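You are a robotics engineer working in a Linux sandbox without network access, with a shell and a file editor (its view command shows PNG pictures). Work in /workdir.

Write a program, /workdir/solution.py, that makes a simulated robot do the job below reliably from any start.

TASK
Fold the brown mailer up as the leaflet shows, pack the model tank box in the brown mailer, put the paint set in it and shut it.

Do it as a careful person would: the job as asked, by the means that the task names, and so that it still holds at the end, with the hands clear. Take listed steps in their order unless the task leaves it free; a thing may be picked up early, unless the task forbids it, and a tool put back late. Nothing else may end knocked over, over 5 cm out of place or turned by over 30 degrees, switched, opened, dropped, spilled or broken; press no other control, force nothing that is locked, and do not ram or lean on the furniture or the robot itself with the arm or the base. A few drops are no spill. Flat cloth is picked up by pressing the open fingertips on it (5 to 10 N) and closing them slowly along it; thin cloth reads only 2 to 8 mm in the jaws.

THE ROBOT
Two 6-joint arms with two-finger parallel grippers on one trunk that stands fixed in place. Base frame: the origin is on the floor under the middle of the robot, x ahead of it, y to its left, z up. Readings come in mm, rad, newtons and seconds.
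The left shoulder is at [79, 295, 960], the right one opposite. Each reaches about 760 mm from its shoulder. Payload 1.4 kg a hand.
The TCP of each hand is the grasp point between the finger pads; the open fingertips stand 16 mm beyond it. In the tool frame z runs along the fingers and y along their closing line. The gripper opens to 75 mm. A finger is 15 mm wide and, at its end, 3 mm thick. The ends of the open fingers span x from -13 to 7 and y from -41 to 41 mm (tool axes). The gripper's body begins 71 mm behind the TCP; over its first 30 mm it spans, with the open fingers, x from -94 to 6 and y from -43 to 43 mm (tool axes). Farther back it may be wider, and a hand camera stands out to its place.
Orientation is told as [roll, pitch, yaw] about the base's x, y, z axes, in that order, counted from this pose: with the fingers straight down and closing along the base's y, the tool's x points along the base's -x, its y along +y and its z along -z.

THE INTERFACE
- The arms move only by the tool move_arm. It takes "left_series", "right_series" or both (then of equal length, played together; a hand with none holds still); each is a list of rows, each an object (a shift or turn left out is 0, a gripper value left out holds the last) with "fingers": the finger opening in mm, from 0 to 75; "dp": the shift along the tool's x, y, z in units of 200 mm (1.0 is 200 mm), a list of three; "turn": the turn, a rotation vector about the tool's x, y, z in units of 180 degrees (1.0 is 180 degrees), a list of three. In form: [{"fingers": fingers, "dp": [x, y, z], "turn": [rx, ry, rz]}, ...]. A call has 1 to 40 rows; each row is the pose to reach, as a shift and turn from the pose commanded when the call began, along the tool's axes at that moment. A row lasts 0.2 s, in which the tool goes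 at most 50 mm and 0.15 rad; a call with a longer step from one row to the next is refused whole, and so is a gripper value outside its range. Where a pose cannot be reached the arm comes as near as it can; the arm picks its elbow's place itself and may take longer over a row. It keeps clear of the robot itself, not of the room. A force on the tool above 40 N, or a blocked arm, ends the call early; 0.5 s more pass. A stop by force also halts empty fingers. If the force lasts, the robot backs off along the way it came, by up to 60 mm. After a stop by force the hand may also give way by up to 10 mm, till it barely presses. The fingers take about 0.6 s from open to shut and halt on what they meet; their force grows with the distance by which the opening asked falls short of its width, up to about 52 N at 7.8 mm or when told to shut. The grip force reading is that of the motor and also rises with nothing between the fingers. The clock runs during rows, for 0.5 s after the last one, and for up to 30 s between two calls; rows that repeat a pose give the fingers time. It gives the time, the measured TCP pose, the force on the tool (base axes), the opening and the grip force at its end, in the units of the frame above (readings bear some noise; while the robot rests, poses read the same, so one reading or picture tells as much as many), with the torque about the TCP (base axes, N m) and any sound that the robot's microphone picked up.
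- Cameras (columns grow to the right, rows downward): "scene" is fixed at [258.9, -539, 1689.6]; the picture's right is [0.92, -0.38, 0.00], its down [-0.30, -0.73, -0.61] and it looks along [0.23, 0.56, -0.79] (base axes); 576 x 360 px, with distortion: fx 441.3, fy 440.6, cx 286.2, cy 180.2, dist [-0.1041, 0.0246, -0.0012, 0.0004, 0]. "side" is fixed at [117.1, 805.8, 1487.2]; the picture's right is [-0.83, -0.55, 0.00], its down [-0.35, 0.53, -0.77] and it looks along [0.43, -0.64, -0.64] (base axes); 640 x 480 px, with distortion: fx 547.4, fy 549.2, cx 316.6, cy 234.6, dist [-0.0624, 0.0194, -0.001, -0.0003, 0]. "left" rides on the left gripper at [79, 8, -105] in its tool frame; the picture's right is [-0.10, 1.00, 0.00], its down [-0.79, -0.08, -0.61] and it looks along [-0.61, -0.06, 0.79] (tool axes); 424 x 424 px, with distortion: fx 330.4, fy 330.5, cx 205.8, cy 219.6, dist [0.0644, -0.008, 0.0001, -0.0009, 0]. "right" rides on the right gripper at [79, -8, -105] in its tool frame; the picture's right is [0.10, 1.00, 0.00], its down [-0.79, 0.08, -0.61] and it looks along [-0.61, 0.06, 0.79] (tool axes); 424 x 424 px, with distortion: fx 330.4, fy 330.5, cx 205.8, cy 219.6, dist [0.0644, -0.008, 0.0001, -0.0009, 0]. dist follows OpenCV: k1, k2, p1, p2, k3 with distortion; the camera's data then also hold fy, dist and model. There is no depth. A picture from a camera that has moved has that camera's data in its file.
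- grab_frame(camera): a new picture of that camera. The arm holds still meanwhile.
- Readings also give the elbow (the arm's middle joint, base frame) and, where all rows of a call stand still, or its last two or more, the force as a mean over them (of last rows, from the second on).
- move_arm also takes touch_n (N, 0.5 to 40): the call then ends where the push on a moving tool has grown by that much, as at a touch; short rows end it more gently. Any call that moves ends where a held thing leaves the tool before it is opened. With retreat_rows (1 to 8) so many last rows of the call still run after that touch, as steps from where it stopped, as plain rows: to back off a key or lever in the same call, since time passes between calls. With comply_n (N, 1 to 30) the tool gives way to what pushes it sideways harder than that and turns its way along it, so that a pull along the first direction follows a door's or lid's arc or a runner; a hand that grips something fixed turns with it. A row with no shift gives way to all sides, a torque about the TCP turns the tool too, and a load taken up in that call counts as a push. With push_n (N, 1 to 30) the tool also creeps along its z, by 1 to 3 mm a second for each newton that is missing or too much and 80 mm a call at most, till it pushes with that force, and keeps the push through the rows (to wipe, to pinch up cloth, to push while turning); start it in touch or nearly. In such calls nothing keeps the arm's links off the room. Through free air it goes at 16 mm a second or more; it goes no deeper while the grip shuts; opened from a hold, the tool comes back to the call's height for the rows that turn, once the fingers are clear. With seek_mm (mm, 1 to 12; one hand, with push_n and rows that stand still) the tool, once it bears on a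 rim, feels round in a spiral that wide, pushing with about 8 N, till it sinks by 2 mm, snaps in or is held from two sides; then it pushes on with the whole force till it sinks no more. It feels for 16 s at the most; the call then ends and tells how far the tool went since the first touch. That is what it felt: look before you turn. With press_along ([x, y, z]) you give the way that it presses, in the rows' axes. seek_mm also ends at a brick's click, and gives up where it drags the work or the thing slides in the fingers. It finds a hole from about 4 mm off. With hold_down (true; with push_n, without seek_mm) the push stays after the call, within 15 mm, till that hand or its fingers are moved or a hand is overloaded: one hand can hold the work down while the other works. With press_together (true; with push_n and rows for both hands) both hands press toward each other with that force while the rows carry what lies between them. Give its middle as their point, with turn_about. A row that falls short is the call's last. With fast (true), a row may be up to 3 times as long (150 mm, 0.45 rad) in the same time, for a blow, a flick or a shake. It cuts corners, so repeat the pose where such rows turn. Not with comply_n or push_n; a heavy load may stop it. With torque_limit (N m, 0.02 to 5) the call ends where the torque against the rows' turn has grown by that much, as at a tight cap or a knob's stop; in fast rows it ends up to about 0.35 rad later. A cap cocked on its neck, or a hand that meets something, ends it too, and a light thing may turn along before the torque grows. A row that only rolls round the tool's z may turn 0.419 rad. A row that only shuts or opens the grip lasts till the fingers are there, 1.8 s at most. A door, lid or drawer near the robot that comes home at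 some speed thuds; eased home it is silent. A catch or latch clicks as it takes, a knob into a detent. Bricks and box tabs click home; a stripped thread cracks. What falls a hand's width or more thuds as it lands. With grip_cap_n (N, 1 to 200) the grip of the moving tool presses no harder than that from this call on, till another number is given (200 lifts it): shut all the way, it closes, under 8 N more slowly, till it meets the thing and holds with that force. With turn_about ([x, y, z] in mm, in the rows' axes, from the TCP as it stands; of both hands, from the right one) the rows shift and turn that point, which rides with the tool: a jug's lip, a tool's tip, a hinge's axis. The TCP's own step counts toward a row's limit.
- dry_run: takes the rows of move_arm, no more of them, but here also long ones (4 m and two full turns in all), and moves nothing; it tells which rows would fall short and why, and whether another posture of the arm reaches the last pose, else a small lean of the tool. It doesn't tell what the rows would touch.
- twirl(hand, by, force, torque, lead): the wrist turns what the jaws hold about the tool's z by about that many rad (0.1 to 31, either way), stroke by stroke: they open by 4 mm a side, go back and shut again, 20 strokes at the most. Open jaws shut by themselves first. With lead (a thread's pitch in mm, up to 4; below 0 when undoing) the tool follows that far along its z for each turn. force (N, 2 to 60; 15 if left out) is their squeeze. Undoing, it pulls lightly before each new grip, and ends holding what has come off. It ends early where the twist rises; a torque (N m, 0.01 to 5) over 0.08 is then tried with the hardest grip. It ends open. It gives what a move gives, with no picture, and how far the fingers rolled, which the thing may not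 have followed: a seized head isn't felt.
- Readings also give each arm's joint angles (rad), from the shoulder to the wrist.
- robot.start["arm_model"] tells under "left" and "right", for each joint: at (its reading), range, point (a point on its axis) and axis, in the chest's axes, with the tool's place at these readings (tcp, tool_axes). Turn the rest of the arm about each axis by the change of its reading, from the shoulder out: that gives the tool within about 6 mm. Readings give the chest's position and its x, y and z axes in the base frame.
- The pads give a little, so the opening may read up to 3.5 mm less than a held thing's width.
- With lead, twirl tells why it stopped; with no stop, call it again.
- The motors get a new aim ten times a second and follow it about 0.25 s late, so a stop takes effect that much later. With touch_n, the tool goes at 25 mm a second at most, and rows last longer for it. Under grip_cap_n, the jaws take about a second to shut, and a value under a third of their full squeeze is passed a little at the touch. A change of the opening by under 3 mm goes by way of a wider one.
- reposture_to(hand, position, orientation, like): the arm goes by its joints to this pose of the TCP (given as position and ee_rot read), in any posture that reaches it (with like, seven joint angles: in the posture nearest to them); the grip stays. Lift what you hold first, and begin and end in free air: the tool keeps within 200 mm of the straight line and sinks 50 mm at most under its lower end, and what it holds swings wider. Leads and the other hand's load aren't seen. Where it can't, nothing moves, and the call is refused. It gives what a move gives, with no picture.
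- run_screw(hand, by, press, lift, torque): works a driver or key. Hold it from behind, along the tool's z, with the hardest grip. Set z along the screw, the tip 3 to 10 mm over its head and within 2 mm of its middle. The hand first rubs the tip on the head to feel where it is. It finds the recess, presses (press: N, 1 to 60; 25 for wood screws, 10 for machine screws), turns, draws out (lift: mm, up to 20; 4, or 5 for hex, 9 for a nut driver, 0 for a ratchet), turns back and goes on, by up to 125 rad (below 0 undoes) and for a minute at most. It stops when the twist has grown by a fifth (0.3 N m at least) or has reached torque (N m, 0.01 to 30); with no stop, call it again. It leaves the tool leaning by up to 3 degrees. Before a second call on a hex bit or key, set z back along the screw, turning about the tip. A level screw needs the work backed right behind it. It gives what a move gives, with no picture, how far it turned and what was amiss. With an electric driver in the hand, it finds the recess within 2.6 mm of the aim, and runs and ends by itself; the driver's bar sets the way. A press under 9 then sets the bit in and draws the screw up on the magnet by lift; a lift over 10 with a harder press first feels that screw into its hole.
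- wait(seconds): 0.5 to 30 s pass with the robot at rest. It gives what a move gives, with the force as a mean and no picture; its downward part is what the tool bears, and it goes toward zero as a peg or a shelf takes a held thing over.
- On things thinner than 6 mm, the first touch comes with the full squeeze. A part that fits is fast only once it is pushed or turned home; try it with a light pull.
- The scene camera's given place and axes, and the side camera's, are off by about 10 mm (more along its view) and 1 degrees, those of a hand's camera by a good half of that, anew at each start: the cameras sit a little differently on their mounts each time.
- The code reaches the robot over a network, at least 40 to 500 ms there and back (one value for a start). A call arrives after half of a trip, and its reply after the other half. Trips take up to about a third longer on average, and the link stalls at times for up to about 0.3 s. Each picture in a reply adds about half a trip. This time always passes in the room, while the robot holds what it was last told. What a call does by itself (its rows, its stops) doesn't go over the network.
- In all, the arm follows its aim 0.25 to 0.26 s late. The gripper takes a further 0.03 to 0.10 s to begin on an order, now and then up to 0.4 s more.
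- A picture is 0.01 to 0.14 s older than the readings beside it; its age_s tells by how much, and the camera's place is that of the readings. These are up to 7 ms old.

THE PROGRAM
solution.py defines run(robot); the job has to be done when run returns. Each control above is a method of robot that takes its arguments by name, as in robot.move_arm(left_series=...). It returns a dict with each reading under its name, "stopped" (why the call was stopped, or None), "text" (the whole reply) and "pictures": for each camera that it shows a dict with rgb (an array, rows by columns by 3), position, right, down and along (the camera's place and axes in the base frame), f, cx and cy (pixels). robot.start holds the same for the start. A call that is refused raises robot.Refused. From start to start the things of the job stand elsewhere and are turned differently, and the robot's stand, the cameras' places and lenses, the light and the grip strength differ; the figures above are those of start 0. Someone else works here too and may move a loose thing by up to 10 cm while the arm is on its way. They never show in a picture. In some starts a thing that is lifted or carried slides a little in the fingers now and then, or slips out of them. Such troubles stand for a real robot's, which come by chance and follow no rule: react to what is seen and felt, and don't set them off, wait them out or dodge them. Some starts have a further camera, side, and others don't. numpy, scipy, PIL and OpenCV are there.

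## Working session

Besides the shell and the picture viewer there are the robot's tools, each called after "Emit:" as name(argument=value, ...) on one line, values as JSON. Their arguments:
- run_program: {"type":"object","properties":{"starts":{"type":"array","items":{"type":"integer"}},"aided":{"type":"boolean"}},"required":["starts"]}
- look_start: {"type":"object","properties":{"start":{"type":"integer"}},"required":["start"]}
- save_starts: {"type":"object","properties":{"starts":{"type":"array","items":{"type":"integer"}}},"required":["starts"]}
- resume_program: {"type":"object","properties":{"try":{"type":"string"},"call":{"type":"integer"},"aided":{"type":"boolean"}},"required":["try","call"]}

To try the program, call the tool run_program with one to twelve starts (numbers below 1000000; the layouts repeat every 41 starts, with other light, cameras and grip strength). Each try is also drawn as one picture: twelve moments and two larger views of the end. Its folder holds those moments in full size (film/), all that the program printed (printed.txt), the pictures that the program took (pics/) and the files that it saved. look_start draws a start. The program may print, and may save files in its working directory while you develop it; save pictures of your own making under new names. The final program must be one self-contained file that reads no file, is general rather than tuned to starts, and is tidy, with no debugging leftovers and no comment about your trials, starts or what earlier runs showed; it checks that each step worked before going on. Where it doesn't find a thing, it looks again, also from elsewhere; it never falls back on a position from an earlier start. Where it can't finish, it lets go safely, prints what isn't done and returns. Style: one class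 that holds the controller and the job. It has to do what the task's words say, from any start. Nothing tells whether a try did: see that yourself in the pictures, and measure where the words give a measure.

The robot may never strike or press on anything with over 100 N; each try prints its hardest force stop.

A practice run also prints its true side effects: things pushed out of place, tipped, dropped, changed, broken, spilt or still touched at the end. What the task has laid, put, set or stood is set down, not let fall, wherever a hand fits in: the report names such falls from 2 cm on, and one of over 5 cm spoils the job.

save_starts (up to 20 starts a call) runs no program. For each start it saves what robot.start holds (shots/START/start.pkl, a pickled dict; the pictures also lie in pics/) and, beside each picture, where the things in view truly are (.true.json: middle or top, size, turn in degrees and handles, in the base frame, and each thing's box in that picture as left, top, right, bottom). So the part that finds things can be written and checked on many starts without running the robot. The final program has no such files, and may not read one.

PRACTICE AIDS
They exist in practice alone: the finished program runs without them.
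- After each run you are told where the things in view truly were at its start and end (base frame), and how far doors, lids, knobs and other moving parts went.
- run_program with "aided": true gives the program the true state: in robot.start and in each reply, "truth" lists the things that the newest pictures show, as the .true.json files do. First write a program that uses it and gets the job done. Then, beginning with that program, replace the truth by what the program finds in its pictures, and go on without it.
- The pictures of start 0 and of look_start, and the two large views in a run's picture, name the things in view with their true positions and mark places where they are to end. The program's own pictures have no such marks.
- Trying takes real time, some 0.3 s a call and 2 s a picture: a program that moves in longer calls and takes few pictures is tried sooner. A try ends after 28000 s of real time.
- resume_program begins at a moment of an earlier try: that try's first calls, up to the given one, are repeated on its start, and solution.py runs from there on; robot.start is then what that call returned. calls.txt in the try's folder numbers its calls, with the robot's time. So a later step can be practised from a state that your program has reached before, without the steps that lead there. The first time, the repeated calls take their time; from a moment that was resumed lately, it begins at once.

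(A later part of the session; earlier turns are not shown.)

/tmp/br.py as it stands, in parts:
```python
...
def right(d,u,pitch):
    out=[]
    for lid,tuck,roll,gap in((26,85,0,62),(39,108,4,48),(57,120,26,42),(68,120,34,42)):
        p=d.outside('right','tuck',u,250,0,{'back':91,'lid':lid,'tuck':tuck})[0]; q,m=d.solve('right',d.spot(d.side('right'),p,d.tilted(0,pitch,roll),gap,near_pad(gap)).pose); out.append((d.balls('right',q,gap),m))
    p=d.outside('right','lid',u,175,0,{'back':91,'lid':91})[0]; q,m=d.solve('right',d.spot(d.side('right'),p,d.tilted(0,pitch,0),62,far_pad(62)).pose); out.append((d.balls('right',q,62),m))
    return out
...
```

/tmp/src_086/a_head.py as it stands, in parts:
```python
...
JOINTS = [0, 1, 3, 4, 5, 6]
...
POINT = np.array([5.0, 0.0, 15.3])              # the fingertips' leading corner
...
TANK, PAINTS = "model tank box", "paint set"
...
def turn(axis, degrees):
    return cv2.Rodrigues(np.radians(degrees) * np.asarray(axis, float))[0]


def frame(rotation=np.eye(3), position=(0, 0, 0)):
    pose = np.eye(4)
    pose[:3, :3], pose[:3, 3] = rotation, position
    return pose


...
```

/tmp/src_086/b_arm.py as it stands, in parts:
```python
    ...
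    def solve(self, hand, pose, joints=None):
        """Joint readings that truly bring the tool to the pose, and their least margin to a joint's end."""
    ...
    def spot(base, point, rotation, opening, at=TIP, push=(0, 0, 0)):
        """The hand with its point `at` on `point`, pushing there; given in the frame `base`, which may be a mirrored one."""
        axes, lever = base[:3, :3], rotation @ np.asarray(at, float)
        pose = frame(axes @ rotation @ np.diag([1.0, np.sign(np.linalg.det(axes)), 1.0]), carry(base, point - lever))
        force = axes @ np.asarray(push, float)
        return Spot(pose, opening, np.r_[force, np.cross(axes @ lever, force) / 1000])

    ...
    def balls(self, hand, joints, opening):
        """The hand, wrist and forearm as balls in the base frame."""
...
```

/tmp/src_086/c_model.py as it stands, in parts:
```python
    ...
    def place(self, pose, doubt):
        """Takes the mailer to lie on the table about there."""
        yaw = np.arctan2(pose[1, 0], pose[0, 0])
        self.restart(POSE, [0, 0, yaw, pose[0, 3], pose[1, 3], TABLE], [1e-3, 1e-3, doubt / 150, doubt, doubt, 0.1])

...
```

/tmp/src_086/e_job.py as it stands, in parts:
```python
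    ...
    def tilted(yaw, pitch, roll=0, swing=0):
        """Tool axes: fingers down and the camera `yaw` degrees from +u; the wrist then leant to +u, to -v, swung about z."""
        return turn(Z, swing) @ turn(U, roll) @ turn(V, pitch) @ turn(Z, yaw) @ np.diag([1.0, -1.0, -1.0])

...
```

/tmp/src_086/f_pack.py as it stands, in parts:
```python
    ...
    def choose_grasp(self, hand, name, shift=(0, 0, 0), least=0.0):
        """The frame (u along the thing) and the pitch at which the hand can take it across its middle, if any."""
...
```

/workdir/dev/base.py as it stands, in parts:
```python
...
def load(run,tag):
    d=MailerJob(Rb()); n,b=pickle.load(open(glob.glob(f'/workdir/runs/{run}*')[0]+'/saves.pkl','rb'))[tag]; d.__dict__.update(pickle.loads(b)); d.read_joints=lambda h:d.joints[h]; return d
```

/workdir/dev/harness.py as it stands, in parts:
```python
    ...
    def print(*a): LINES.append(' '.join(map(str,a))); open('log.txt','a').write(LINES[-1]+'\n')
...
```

View /workdir/runs/086_start283/film.png

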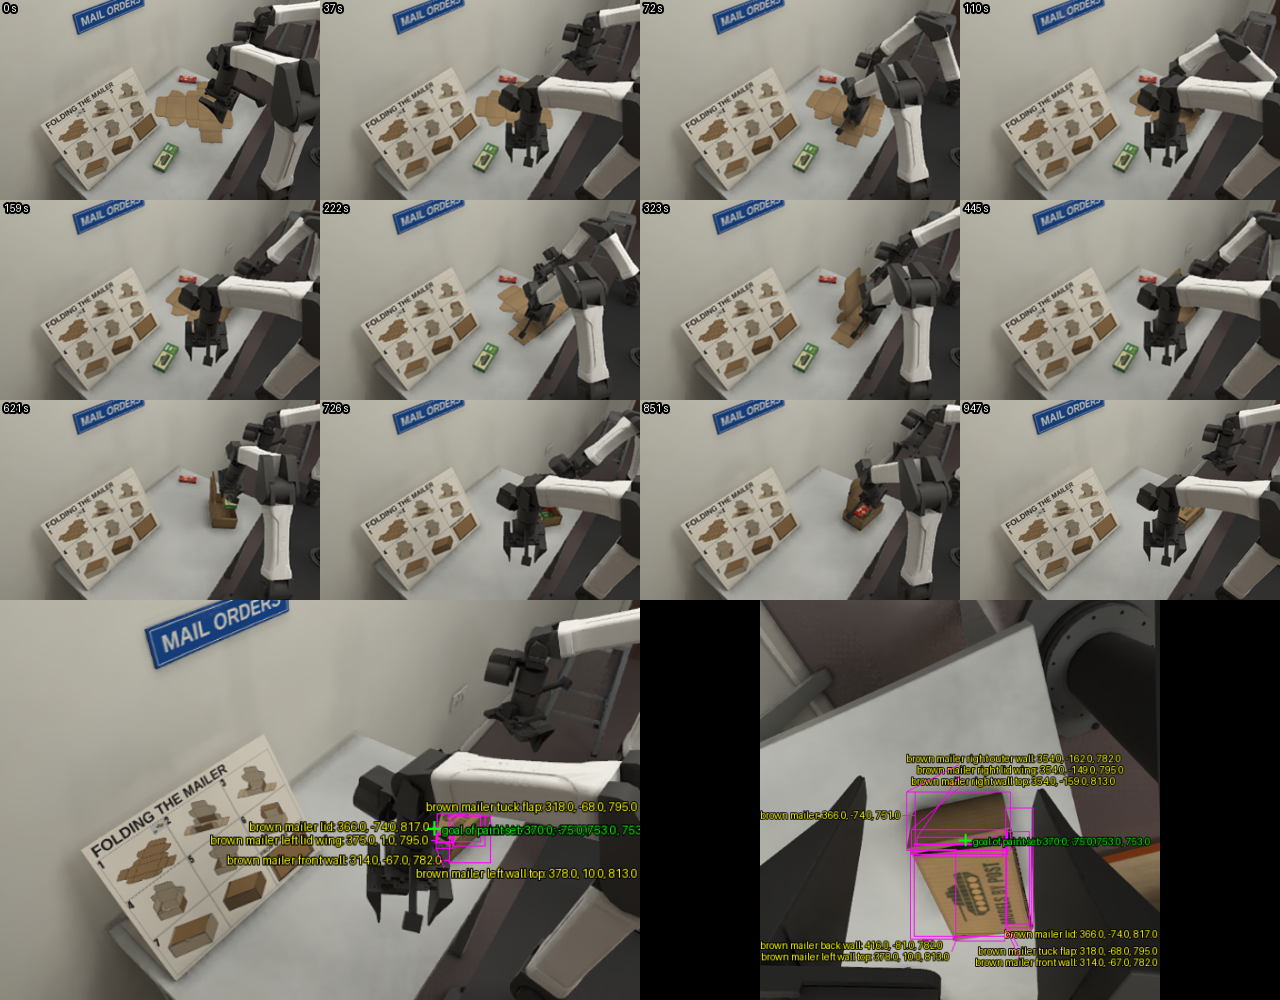

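View /workdir/runs/086_start281/film.png

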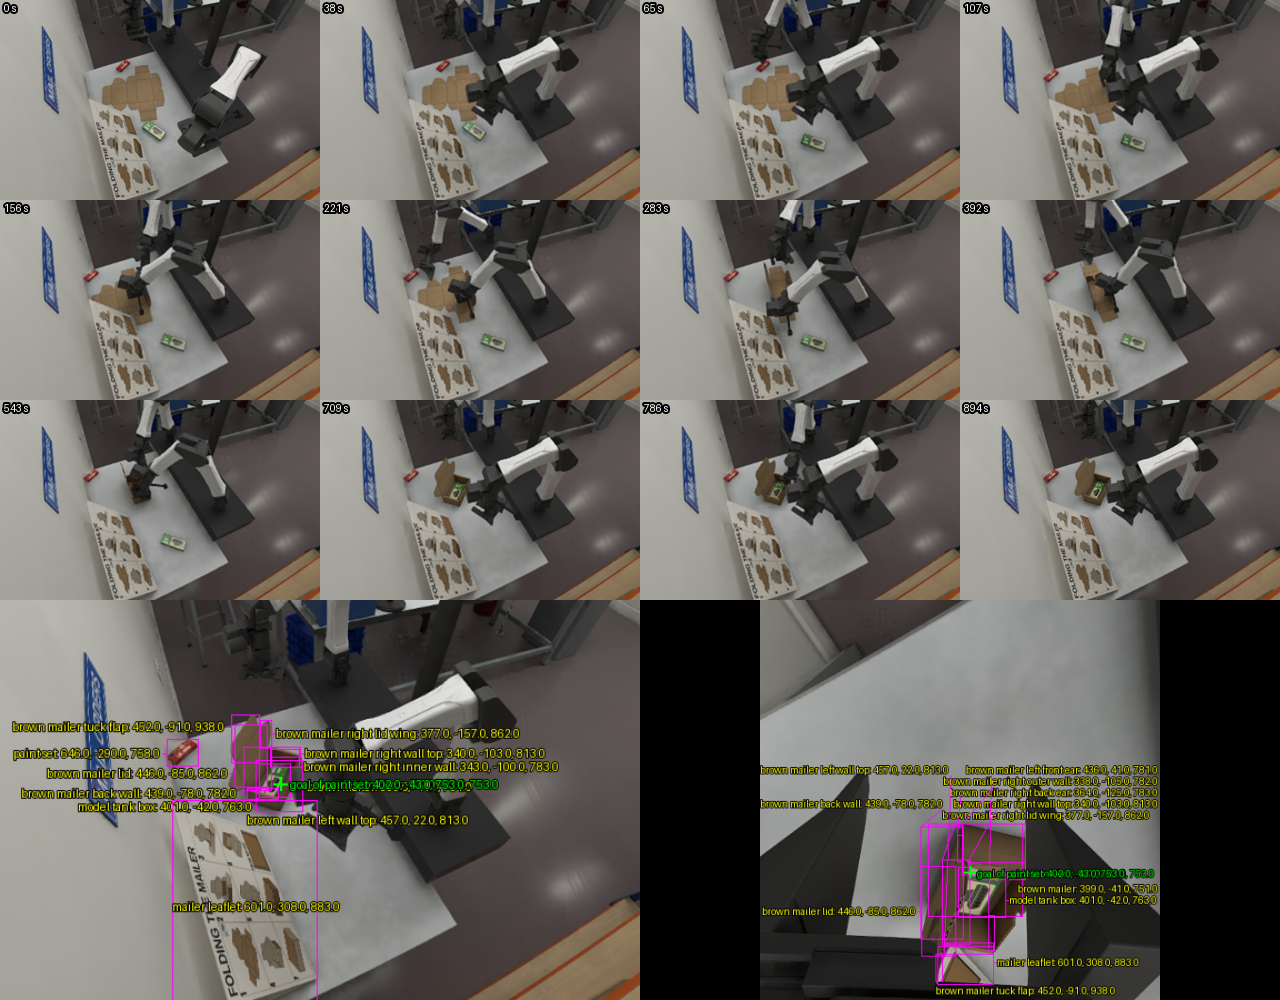

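```bash
cd /workdir && python - <<'E'
import cv2,numpy as np
fs=['086_start283/pics/545_right','086_start283/pics/551_right','086_start281/pics/384_right','086_start281/pics/427_right']
import glob
fs+= [f[5:-4] for f in sorted(glob.glob('runs/086_start286/pics/*right.png'))[-2:]]
ims=[cv2.imread(f'runs/{f}.png') for f in fs]
cv2.imwrite('/tmp/m.png',np.vstack([np.hstack(ims[:3]),np.hstack(ims[3:])]))
E
for r in runs/083_* runs/078_*; do echo "${r:5} $(grep -E 'shut r q|shut_lid:1552|end ' $r/log.txt | tail -4 | sed -E 's/.*(shut r q[0-9-]+)/\1/; s/.*shut_lid:1552.2 r\([^)]*\) (m\([^)]*\) F\([^)]*\)).*g26.0.0/P \1/; s/.*end .*(lid=[0-9]+).*/END \1/; s/ (l|r)(fe|be|o|t|i|w)=[-0-9/]+//g' | tr '\n' '|' | cut -c1-200)"; done; sed -n 140,221p src/d_see.py
```

```text
083_start205 [497 t956] shut_lid:1552.2 r(5,-38,63) m(4,5,-1) F(2,-1,18) g62.2/0 l(22,81,55) m(-1,2,1) F(1,-4,1) g26.1/0 lid=91 tuck=88 x=369|shut r q91 lid=78 tuck=97|shut r q87 e(2,-4,1) lid=84/88 tuck=91|[513 t
083_start211 P m(5,1,-1) F(2,-1,18) lid=91 tuck=88 x=374 y=-27|shut r q85 lid=83/91 tuck=94/88|shut r q84 lid=83/91 tuck=93/88|END lid=91|
083_start216 [491 t880] shut_lid:1552.2 r(3,-44,62) m(3,-1,-2) F(1,-1,17) g62.0/0 l(24,81,55) m(0,2,1) F(-0,-3,1) g26.1/0 lid=91 tuck=88 x=391|shut r q85 lid=89 tuck=87|shut r q81 lid=83/91 tuck=92/88|[507 t907] e
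083_start222 [488 t834] shut_lid:1552.2 r(4,-42,63) m(4,1,-1) F(0,-1,17) g61.6/0 l(23,79,55) m(-0,-0,1) F(-0,-4,1) g25.8/0 lid=91 tuck=88 x=371 y=-26|shut r q90 e(3,-3,-1) lid=78 tuck=97|shut r q86 e(3,-5,-2) lid=
083_start225 [457 t791] shut_lid:1552.2 r(7,-40,63) m(7,3,-1) F(2,-1,16) g61.8/0 l(25,77,52) m(2,-2,-1) F(0,-4,-0) g25.8/0 lid=91 tuck=88 x=374|shut r q92 lid=91 tuck=82/88|shut r q84 lid=84/91 tuck=94/88|[475 t81
083_start227 P m(4,2,-1) F(-0,-1,15) lid=91 tuck=88 x=371|shut r q88 lid=89 tuck=87|shut r q84 e(-0,-5,-0) lid=83/91 tuck=94/88|END lid=91|
083_start229 [485 t866] shut_lid:1552.2 r(5,-42,62) m(5,2,-2) F(2,-1,17) g61.5/0 l(24,80,55) m(1,1,1) F(0,-3,1) g26.2/0 lid=91 tuck=88 x=373|shut r q87 e(-0,-6,2) lid=85/89 tuck=92|shut r q85 e(-1,-5,2) lid=83/91 
083_start230 [245 t418] end front=46 back=79 x=275 y=110 yaw=-129|
083_start232 P m(5,-1,-2) F(2,-2,18) lid=91 tuck=88 x=389|shut r q85 lid=90 tuck=89|shut r q82 lid=84/91 tuck=92/88|END lid=91|
083_start233 [626 t1235] shut_lid:1552.2 r(5,-46,61) m(5,-3,-3) F(1,-1,17) g61.8/0 l(24,81,52) m(1,1,-1) F(-0,-3,1) g25.8/0 lid=91 tuck=88 x=392|shut r q85 e(-1,-9,-2) lid=83/91 tuck=96/88|shut r q82 e(-1,-8,-2) l
083_start234 [508 t981] shut_lid:1552.2 r(6,-43,63) m(5,0,-1) F(1,-1,16) g61.8/0 l(25,78,53) m(2,-1,-0) F(1,-3,1) g26.3/0 lid=91 tuck=88 x=395|shut r q84 e(-1,-4,-0) lid=90 tuck=89|shut r q81 e(-1,-7,-1) lid=83/91
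083_start235 P m(4,-0,-2) F(2,-0,17) lid=91 tuck=88 x=378|shut r q86 lid=85/88 tuck=93|shut r q85 e(-0,-4,1) lid=85/90 tuck=91|[485 t859] end x=378 y=-20 yaw=-98|
078_start164 [477 t827] end front=90 back=83 x=380 y=-38 yaw=-133|
078_start169 shut r q66 lid=-7 tuck=56|shut r q88 lid=81 tuck=95/99|shut r q87 e(1,-6,-0) lid=83/89 tuck=92|END lid=89|
078_start177 shut r q66 e(2,4,-0) lid=2 tuck=48|shut r q74 lid=89 tuck=90|shut r q71 lid=83/91 tuck=93/88|END lid=91|
078_start178 shut r q79 e(4,3,-2) lid=1 tuck=51|shut r q88 e(1,-5,-2) lid=81 tuck=95|shut r q85 e(0,-7,-2) lid=84/89 tuck=93|[510 t989] end x=386 y=-7 yaw=-96|
078_start182 shut r q64 e(3,5,-0) lid=-2 tuck=50|shut r q86 lid=89 tuck=88|shut r q81 e(1,-4,0) lid=83/91 tuck=94/88|[511 t908] end x=379 y=-25 yaw=-99|
078_start185 shut r q67 e(4,4,-1) lid=-4 tuck=51|shut r q89 e(4,2,0) lid=82 tuck=96/98|shut r q88 e(2,-4,0) lid=83/89 tuck=93|[526 t978] end x=369 y=-19 yaw=-100|
078_start187 shut r q67 e(1,5,2) lid=-0 tuck=49|shut r q90 lid=80 tuck=99|shut r q86 lid=85/89 tuck=94/90|END lid=89|
078_start190 shut r q74 e(2,6,1) lid=0 tuck=51|shut r q91 lid=79 tuck=95/98|shut r q88 lid=84/88 tuck=91|[489 t859] end x=371 y=-20 yaw=-99|
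078_start193 [121 t189] end x=366 y=-23 yaw=-23|
078_start200 shut r q75 e(3,4,-2) lid=-2 tuck=50|shut r q87 e(-2,-8,-1) lid=85/91 tuck=91/88|shut r q65 lid=77/91 tuck=100/88|END lid=91|
078_start202 shut r q-13 e(22,79,33) lid=80/53 tuck=99/41|shut r q68 e(12,1,-3) lid=54 tuck=41|shut r q70 e(8,-3,-3) tuck=43|END lid=43|
078_start203 shut r q70 lid=-0 tuck=51|shut r q89 lid=81 tuck=95/98|shut r q87 e(1,-5,-1) lid=84/89 tuck=92|[515 t1030] end x=376 y=-13 yaw=-97|
        inside = (np.abs(lines - size / 2) < size / 2 - 3).all(-1)
        covered = (np.minimum(np.roll(red, 7, 1), np.roll(red, -7, 1)) < shot["dark"]) & ~card
        wrong = (np.roll(tint, 7, 1) < 0.3) & (np.roll(red, 7, 1) > shot["dark"])
        kept = np.abs(steps) <= reach
        strength *= np.roll(inside, -12, 1) & np.roll(inside, 9, 1)
        return steps[kept], strength[:, kept], np.where(wrong, 1.5, np.where(covered, 0, 0.5))[:, len(steps) // 2]

    def support(self, shot, among=True):
        """How well the picture bears out these marks."""
        edges = self.edges_in_view(shot, among)
        if not len(edges.numbers):
            return 0.0
        steps, strength, against = self.edge_strength(shot, edges, 2.5)
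        gain = (np.minimum(strength, 1.5) * (1 - (steps / 4) ** 2)).max(1) - against
        return float(gain[edges.kinds != GROOVE].sum())

    def edge_errors(self, shot, edges):
        """How far the marks lie from their edges (pixels), and how that changes with the state."""
        (pose, twists), poses = self.camera_pose(shot), self.panel_poses()
        own = poses[self.marks["panel"][edges.numbers]]
        points = np.einsum("nij,nj->ni", own[:, :3, :3], edges.points) + own[:, :3, 3]
        pixels = self.project(shot, pose, points)
        slopes = np.stack([dot(self.project(shot, pose, points + 0.01 * axis) - pixels, edges.normals) / 0.01 for axis in np.eye(3)], 1)
        axes = np.array([poses[0][:3, 0], poses[0][:3, 1], Z])
        twists = -twists
        twists[POSE] = np.block([[axes, np.cross(poses[0][:3, 3], axes)], [np.zeros((3, 3)), np.eye(3)]])
        for k, (panel, link) in enumerate(zip(self.panels[1:], poses[1:]), FOLDS.start):
            axis = link[:3, :3] @ panel.axis
            twists[k] = np.r_[axis, np.cross(carry(link, panel.pivot), axis)]
        jacobian = np.c_[np.cross(points, slopes), slopes] @ twists.T
        jacobian[:, FOLDS] *= self.marks["moved"][edges.numbers]
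        return dot(pixels - edges.pixels, edges.normals), jacobian

    def find_edges(self, shot, reach, among):
        """Looks across each mark in view for its edge; only outlines are trusted from far off."""
        edges = self.edges_in_view(shot, among)
        steps, strength, _ = self.edge_strength(shot, edges, reach)
        best = (np.minimum(strength, 2 + 0.1 * strength) * (1 - 0.4 * np.abs(steps) / reach)).argmax(1).clip(1, len(steps) - 2)
        before, peak, after = (strength[np.arange(len(best)), best + k] for k in (-1, 0, 1))
        offsets = steps[best] + 0.5 * np.clip(0.5 * (before - after) / np.minimum(before - 2 * peak + after, -1e-9), -1, 1)
        found = (peak > 0.7) & (np.abs(offsets) < reach - 0.3) & ((edges.kinds == OUTLINE) | (reach <= 6))
        edges = edges._replace(pixels=edges.pixels + edges.normals * offsets[:, None])
        return Edges(*(column[found] for column in edges))

    def draw_in(self, shot, prior, reaches, among=True):
        """Draws the state towards the edges in the picture; gives what is then known of it."""
        knowledge = np.linalg.inv(self.spread)
        for reach in reaches:
            edges = self.find_edges(shot, reach, among)
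            scale = np.maximum(np.where(edges.kinds == STEP, 1.8, 0.9), reach / 4)
            for _ in range(3):
                errors, jacobian = self.edge_errors(shot, edges)
                weights = 1 / (scale ** 2 + errors ** 2)
                curvature = knowledge + jacobian.T @ (jacobian * weights[:, None])
                self.state -= np.linalg.solve(curvature, jacobian.T @ (errors * weights) + knowledge @ (self.state - prior))
        return curvature

    def scan(self, shot, course):
        """Tries the folds at each stage of the course that they may have taken, and keeps the likeliest."""
        numbers = np.array([self.index[name] - 1 for name in course])
        where, stages = FOLDS.start + numbers, np.radians(list(course.values())).T
        riding, expected = self.marks["moved"][:, numbers].any(1), self.state[where]
        step = 0.04 if riding.sum() < 100 else 0.025
        tried = np.vstack([np.linspace(a, b, int(np.abs(b - a).max() / step) + 2) for a, b in zip(stages, stages[1:])])
        scores = []
        for angles in tried:
            self.state[where] = angles
            scores.append(self.support(shot, riding) - 2 * np.abs(angles - expected).max())
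        self.restart(where, tried[np.argmax(scores)], 0.07)

    def fit(self, shot, reaches, courses=(), start=None):
        """Brings the model into line with the picture; gives the share of its outline that the picture bears out."""
        self.restart(WOBBLE, 0, [0.004] * 3 + [0.9] * 3)
        prior, unsure = self.state.copy(), [self.index[name] - 1 for course in courses for name in course]
        if start is not None:
            self.state[POSE] += (0, 0, rotvec(start[:3, :3] @ self.box()[:3, :3].T)[2], *(start - self.box())[:3, 3])
        self.draw_in(shot, prior, reaches, ~self.marks["moved"][:, unsure].any(1))
        for course in courses:
            self.scan(shot, course)
        prior[FOLDS][unsure] = self.state[FOLDS][unsure]
        self.spread = np.linalg.inv(self.draw_in(shot, prior, (6, 4, 3)))
        return self.support(shot) / ((self.edges_in_view(shot).kinds != GROOVE).sum() + 20)
```

View /tmp/m.png

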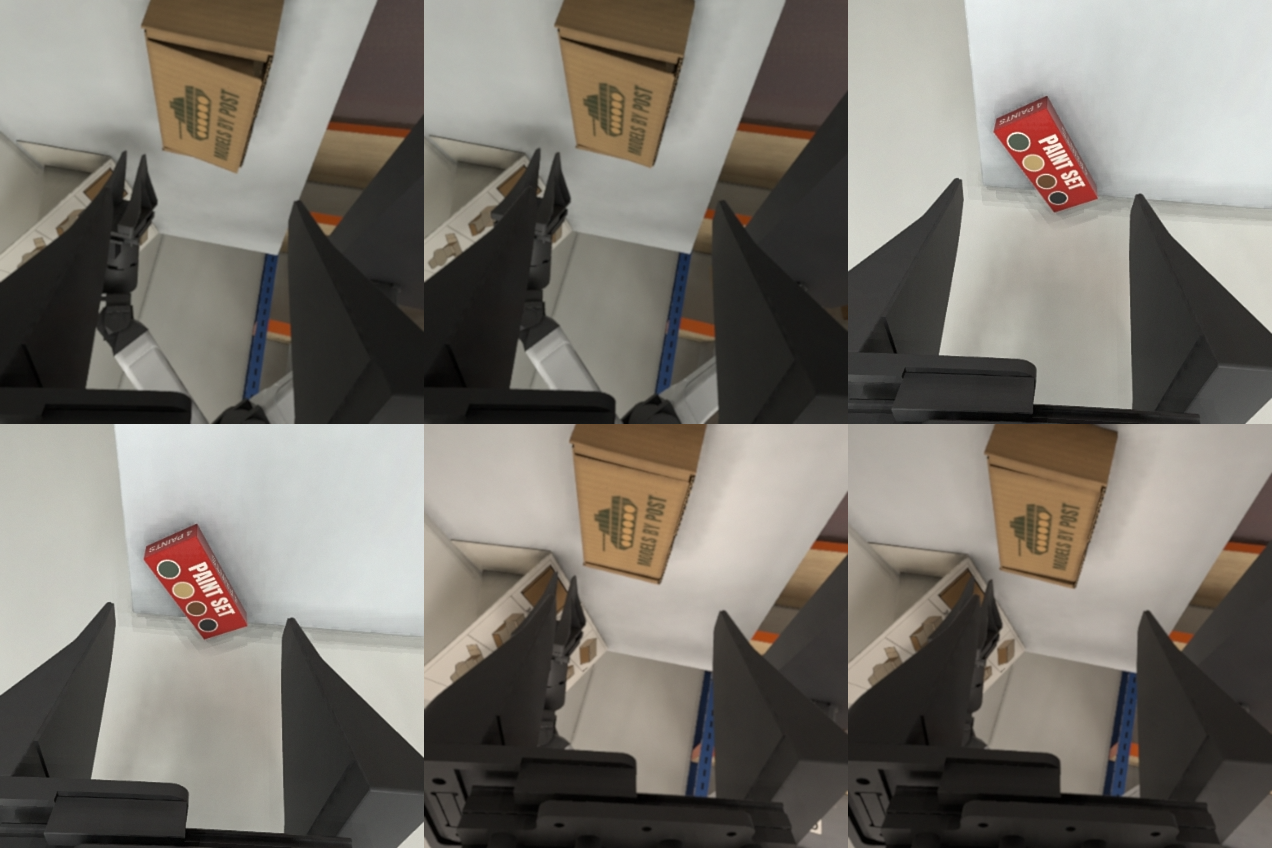

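```bash
cd /workdir && cat > /tmp/w.py <<'E'
import sys; sys.path.insert(0,'/workdir/dev'); from base import *
import json
for run in sorted(glob.glob('/workdir/runs/083_*')+glob.glob('/workdir/runs/078_*')):
    try: d=load(run[14:],'fold the left wing')
    except Exception: continue
    R=pickle.load(open(run+'/read.pkl','rb')); S=pickle.load(open(run+'/saves.pkl','rb')); n0=S['pack the paint set'][0]; o=[]
    for n,k,r in R:
        if n0<n<S['fold the left wing'][0] and k=='move_arm':
            b=d.balls('right',np.array(r['right_joint angles'])[JOINTS],r['right_opening']); o.append(((b[:,0]+b[:,3]).max()-d.edge,r['right_opening']))
    m=max(o); print(run[-3:],f"edge{d.edge:.0f} max{m[0]:.0f} g{m[1]:.0f}",end='; ')
d=load('083_start216','pack the paint set'); d.edge=180; d.lane=-37; d.obstacles=[]; d.place(frame(turn(Z,-133),(399,-41,750)),1)
d.things={PAINTS:frame(turn(Z,32),(646,-290,750))}; g=d.choose_grasp('right',PAINTS); print('\n281',g[1])
for z in (50,30,4):
    b=d.balls('right',d.solve('right',d.spot(g[0],z*Z,d.tilted(0,g[1]),75,POINT).pose)[0],75); i=(b[:,0]+b[:,3]).argmax(); print(z,b[i],b[i,0]+b[i,3]-180)
j=json.load(open('/workdir/runs/086_start281/pics/384_right.json')); A=np.array([j['right'],j['down'],j['along']]).T
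def hit(p,z=750): w=A@[(p[0]-j['cx'])/j['f'],(p[1]-j['cy'])/j['f'],1]; return j['position']+w*(z-j['position'][2])/w[2]
print('back edge',hit((142,181)),hit((400,207)),'paint top middle',hit((190,160),767),'right edge',hit((118,10)),hit((135,170)))
E
python /tmp/w.py; sed -n '/def see_thing/,$p' src/d_find.py
```

```text
169 edge218 max478 g14; 177 edge332 max368 g29; 178 edge342 max422 g25; 182 edge222 max460 g29; 185 edge228 max457 g14; 187 edge228 max442 g75; 190 edge172 max519 g14; 200 edge288 max403 g75; 202 edge192 max496 g14; 203 edge268 max444 g29; 205 edge278 max439 g26; 211 edge182 max528 g75; 216 edge212 max471 g14; 222 edge232 max461 g75; 225 edge232 max441 g14; 227 edge282 max411 g75; 229 edge272 max376 g75; 232 edge162 max525 g75; 233 edge172 max513 g75; 234 edge322 max439 g27; 235 edge172 max515 g14; 
281 40
50 [ 677.8 -326.2  907.4   10. ] 507.75497555046934
30 [ 677.8 -326.2  887.4   10. ] 507.75268885558364
4 [ 677.7 -326.2  861.4   10. ] 507.7465849281125
back edge [ 697.7 -339.9  750. ] [687.4 -84.7 750. ] paint top middle [ 648. -299.  767.] right edge [ 553.4 -354.2  750. ] [ 684.5 -346.2  750. ]
    def see_thing(self, shot, name, height=0.0):
        """The thing's pose, if it lies flat at that height, and the misfit in mm, which is infinite if it is not in view."""
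        size = SIZE[name]
        plan = self.plan(shot, self.coloured(shot, name), height + size[2])
        plan *= (np.abs(CELLS[..., :2] - (self.edge + 270, self.lane + 110)) < (290, 500)).all(-1)
        share = cv2.GaussianBlur(plan, (0, 0), 35 / CELL)
        if share.max() < 0.04:
            return None, np.inf
        guess = CELLS[np.unravel_index(share.argmax(), share.shape)] + height * Z
        return min((self.fit_block(shot, name, frame(turn(Z, yaw), guess), [2, 3, 4])
                    for yaw in (0, 45, 90, 135)), key=lambda found: found[1])
```

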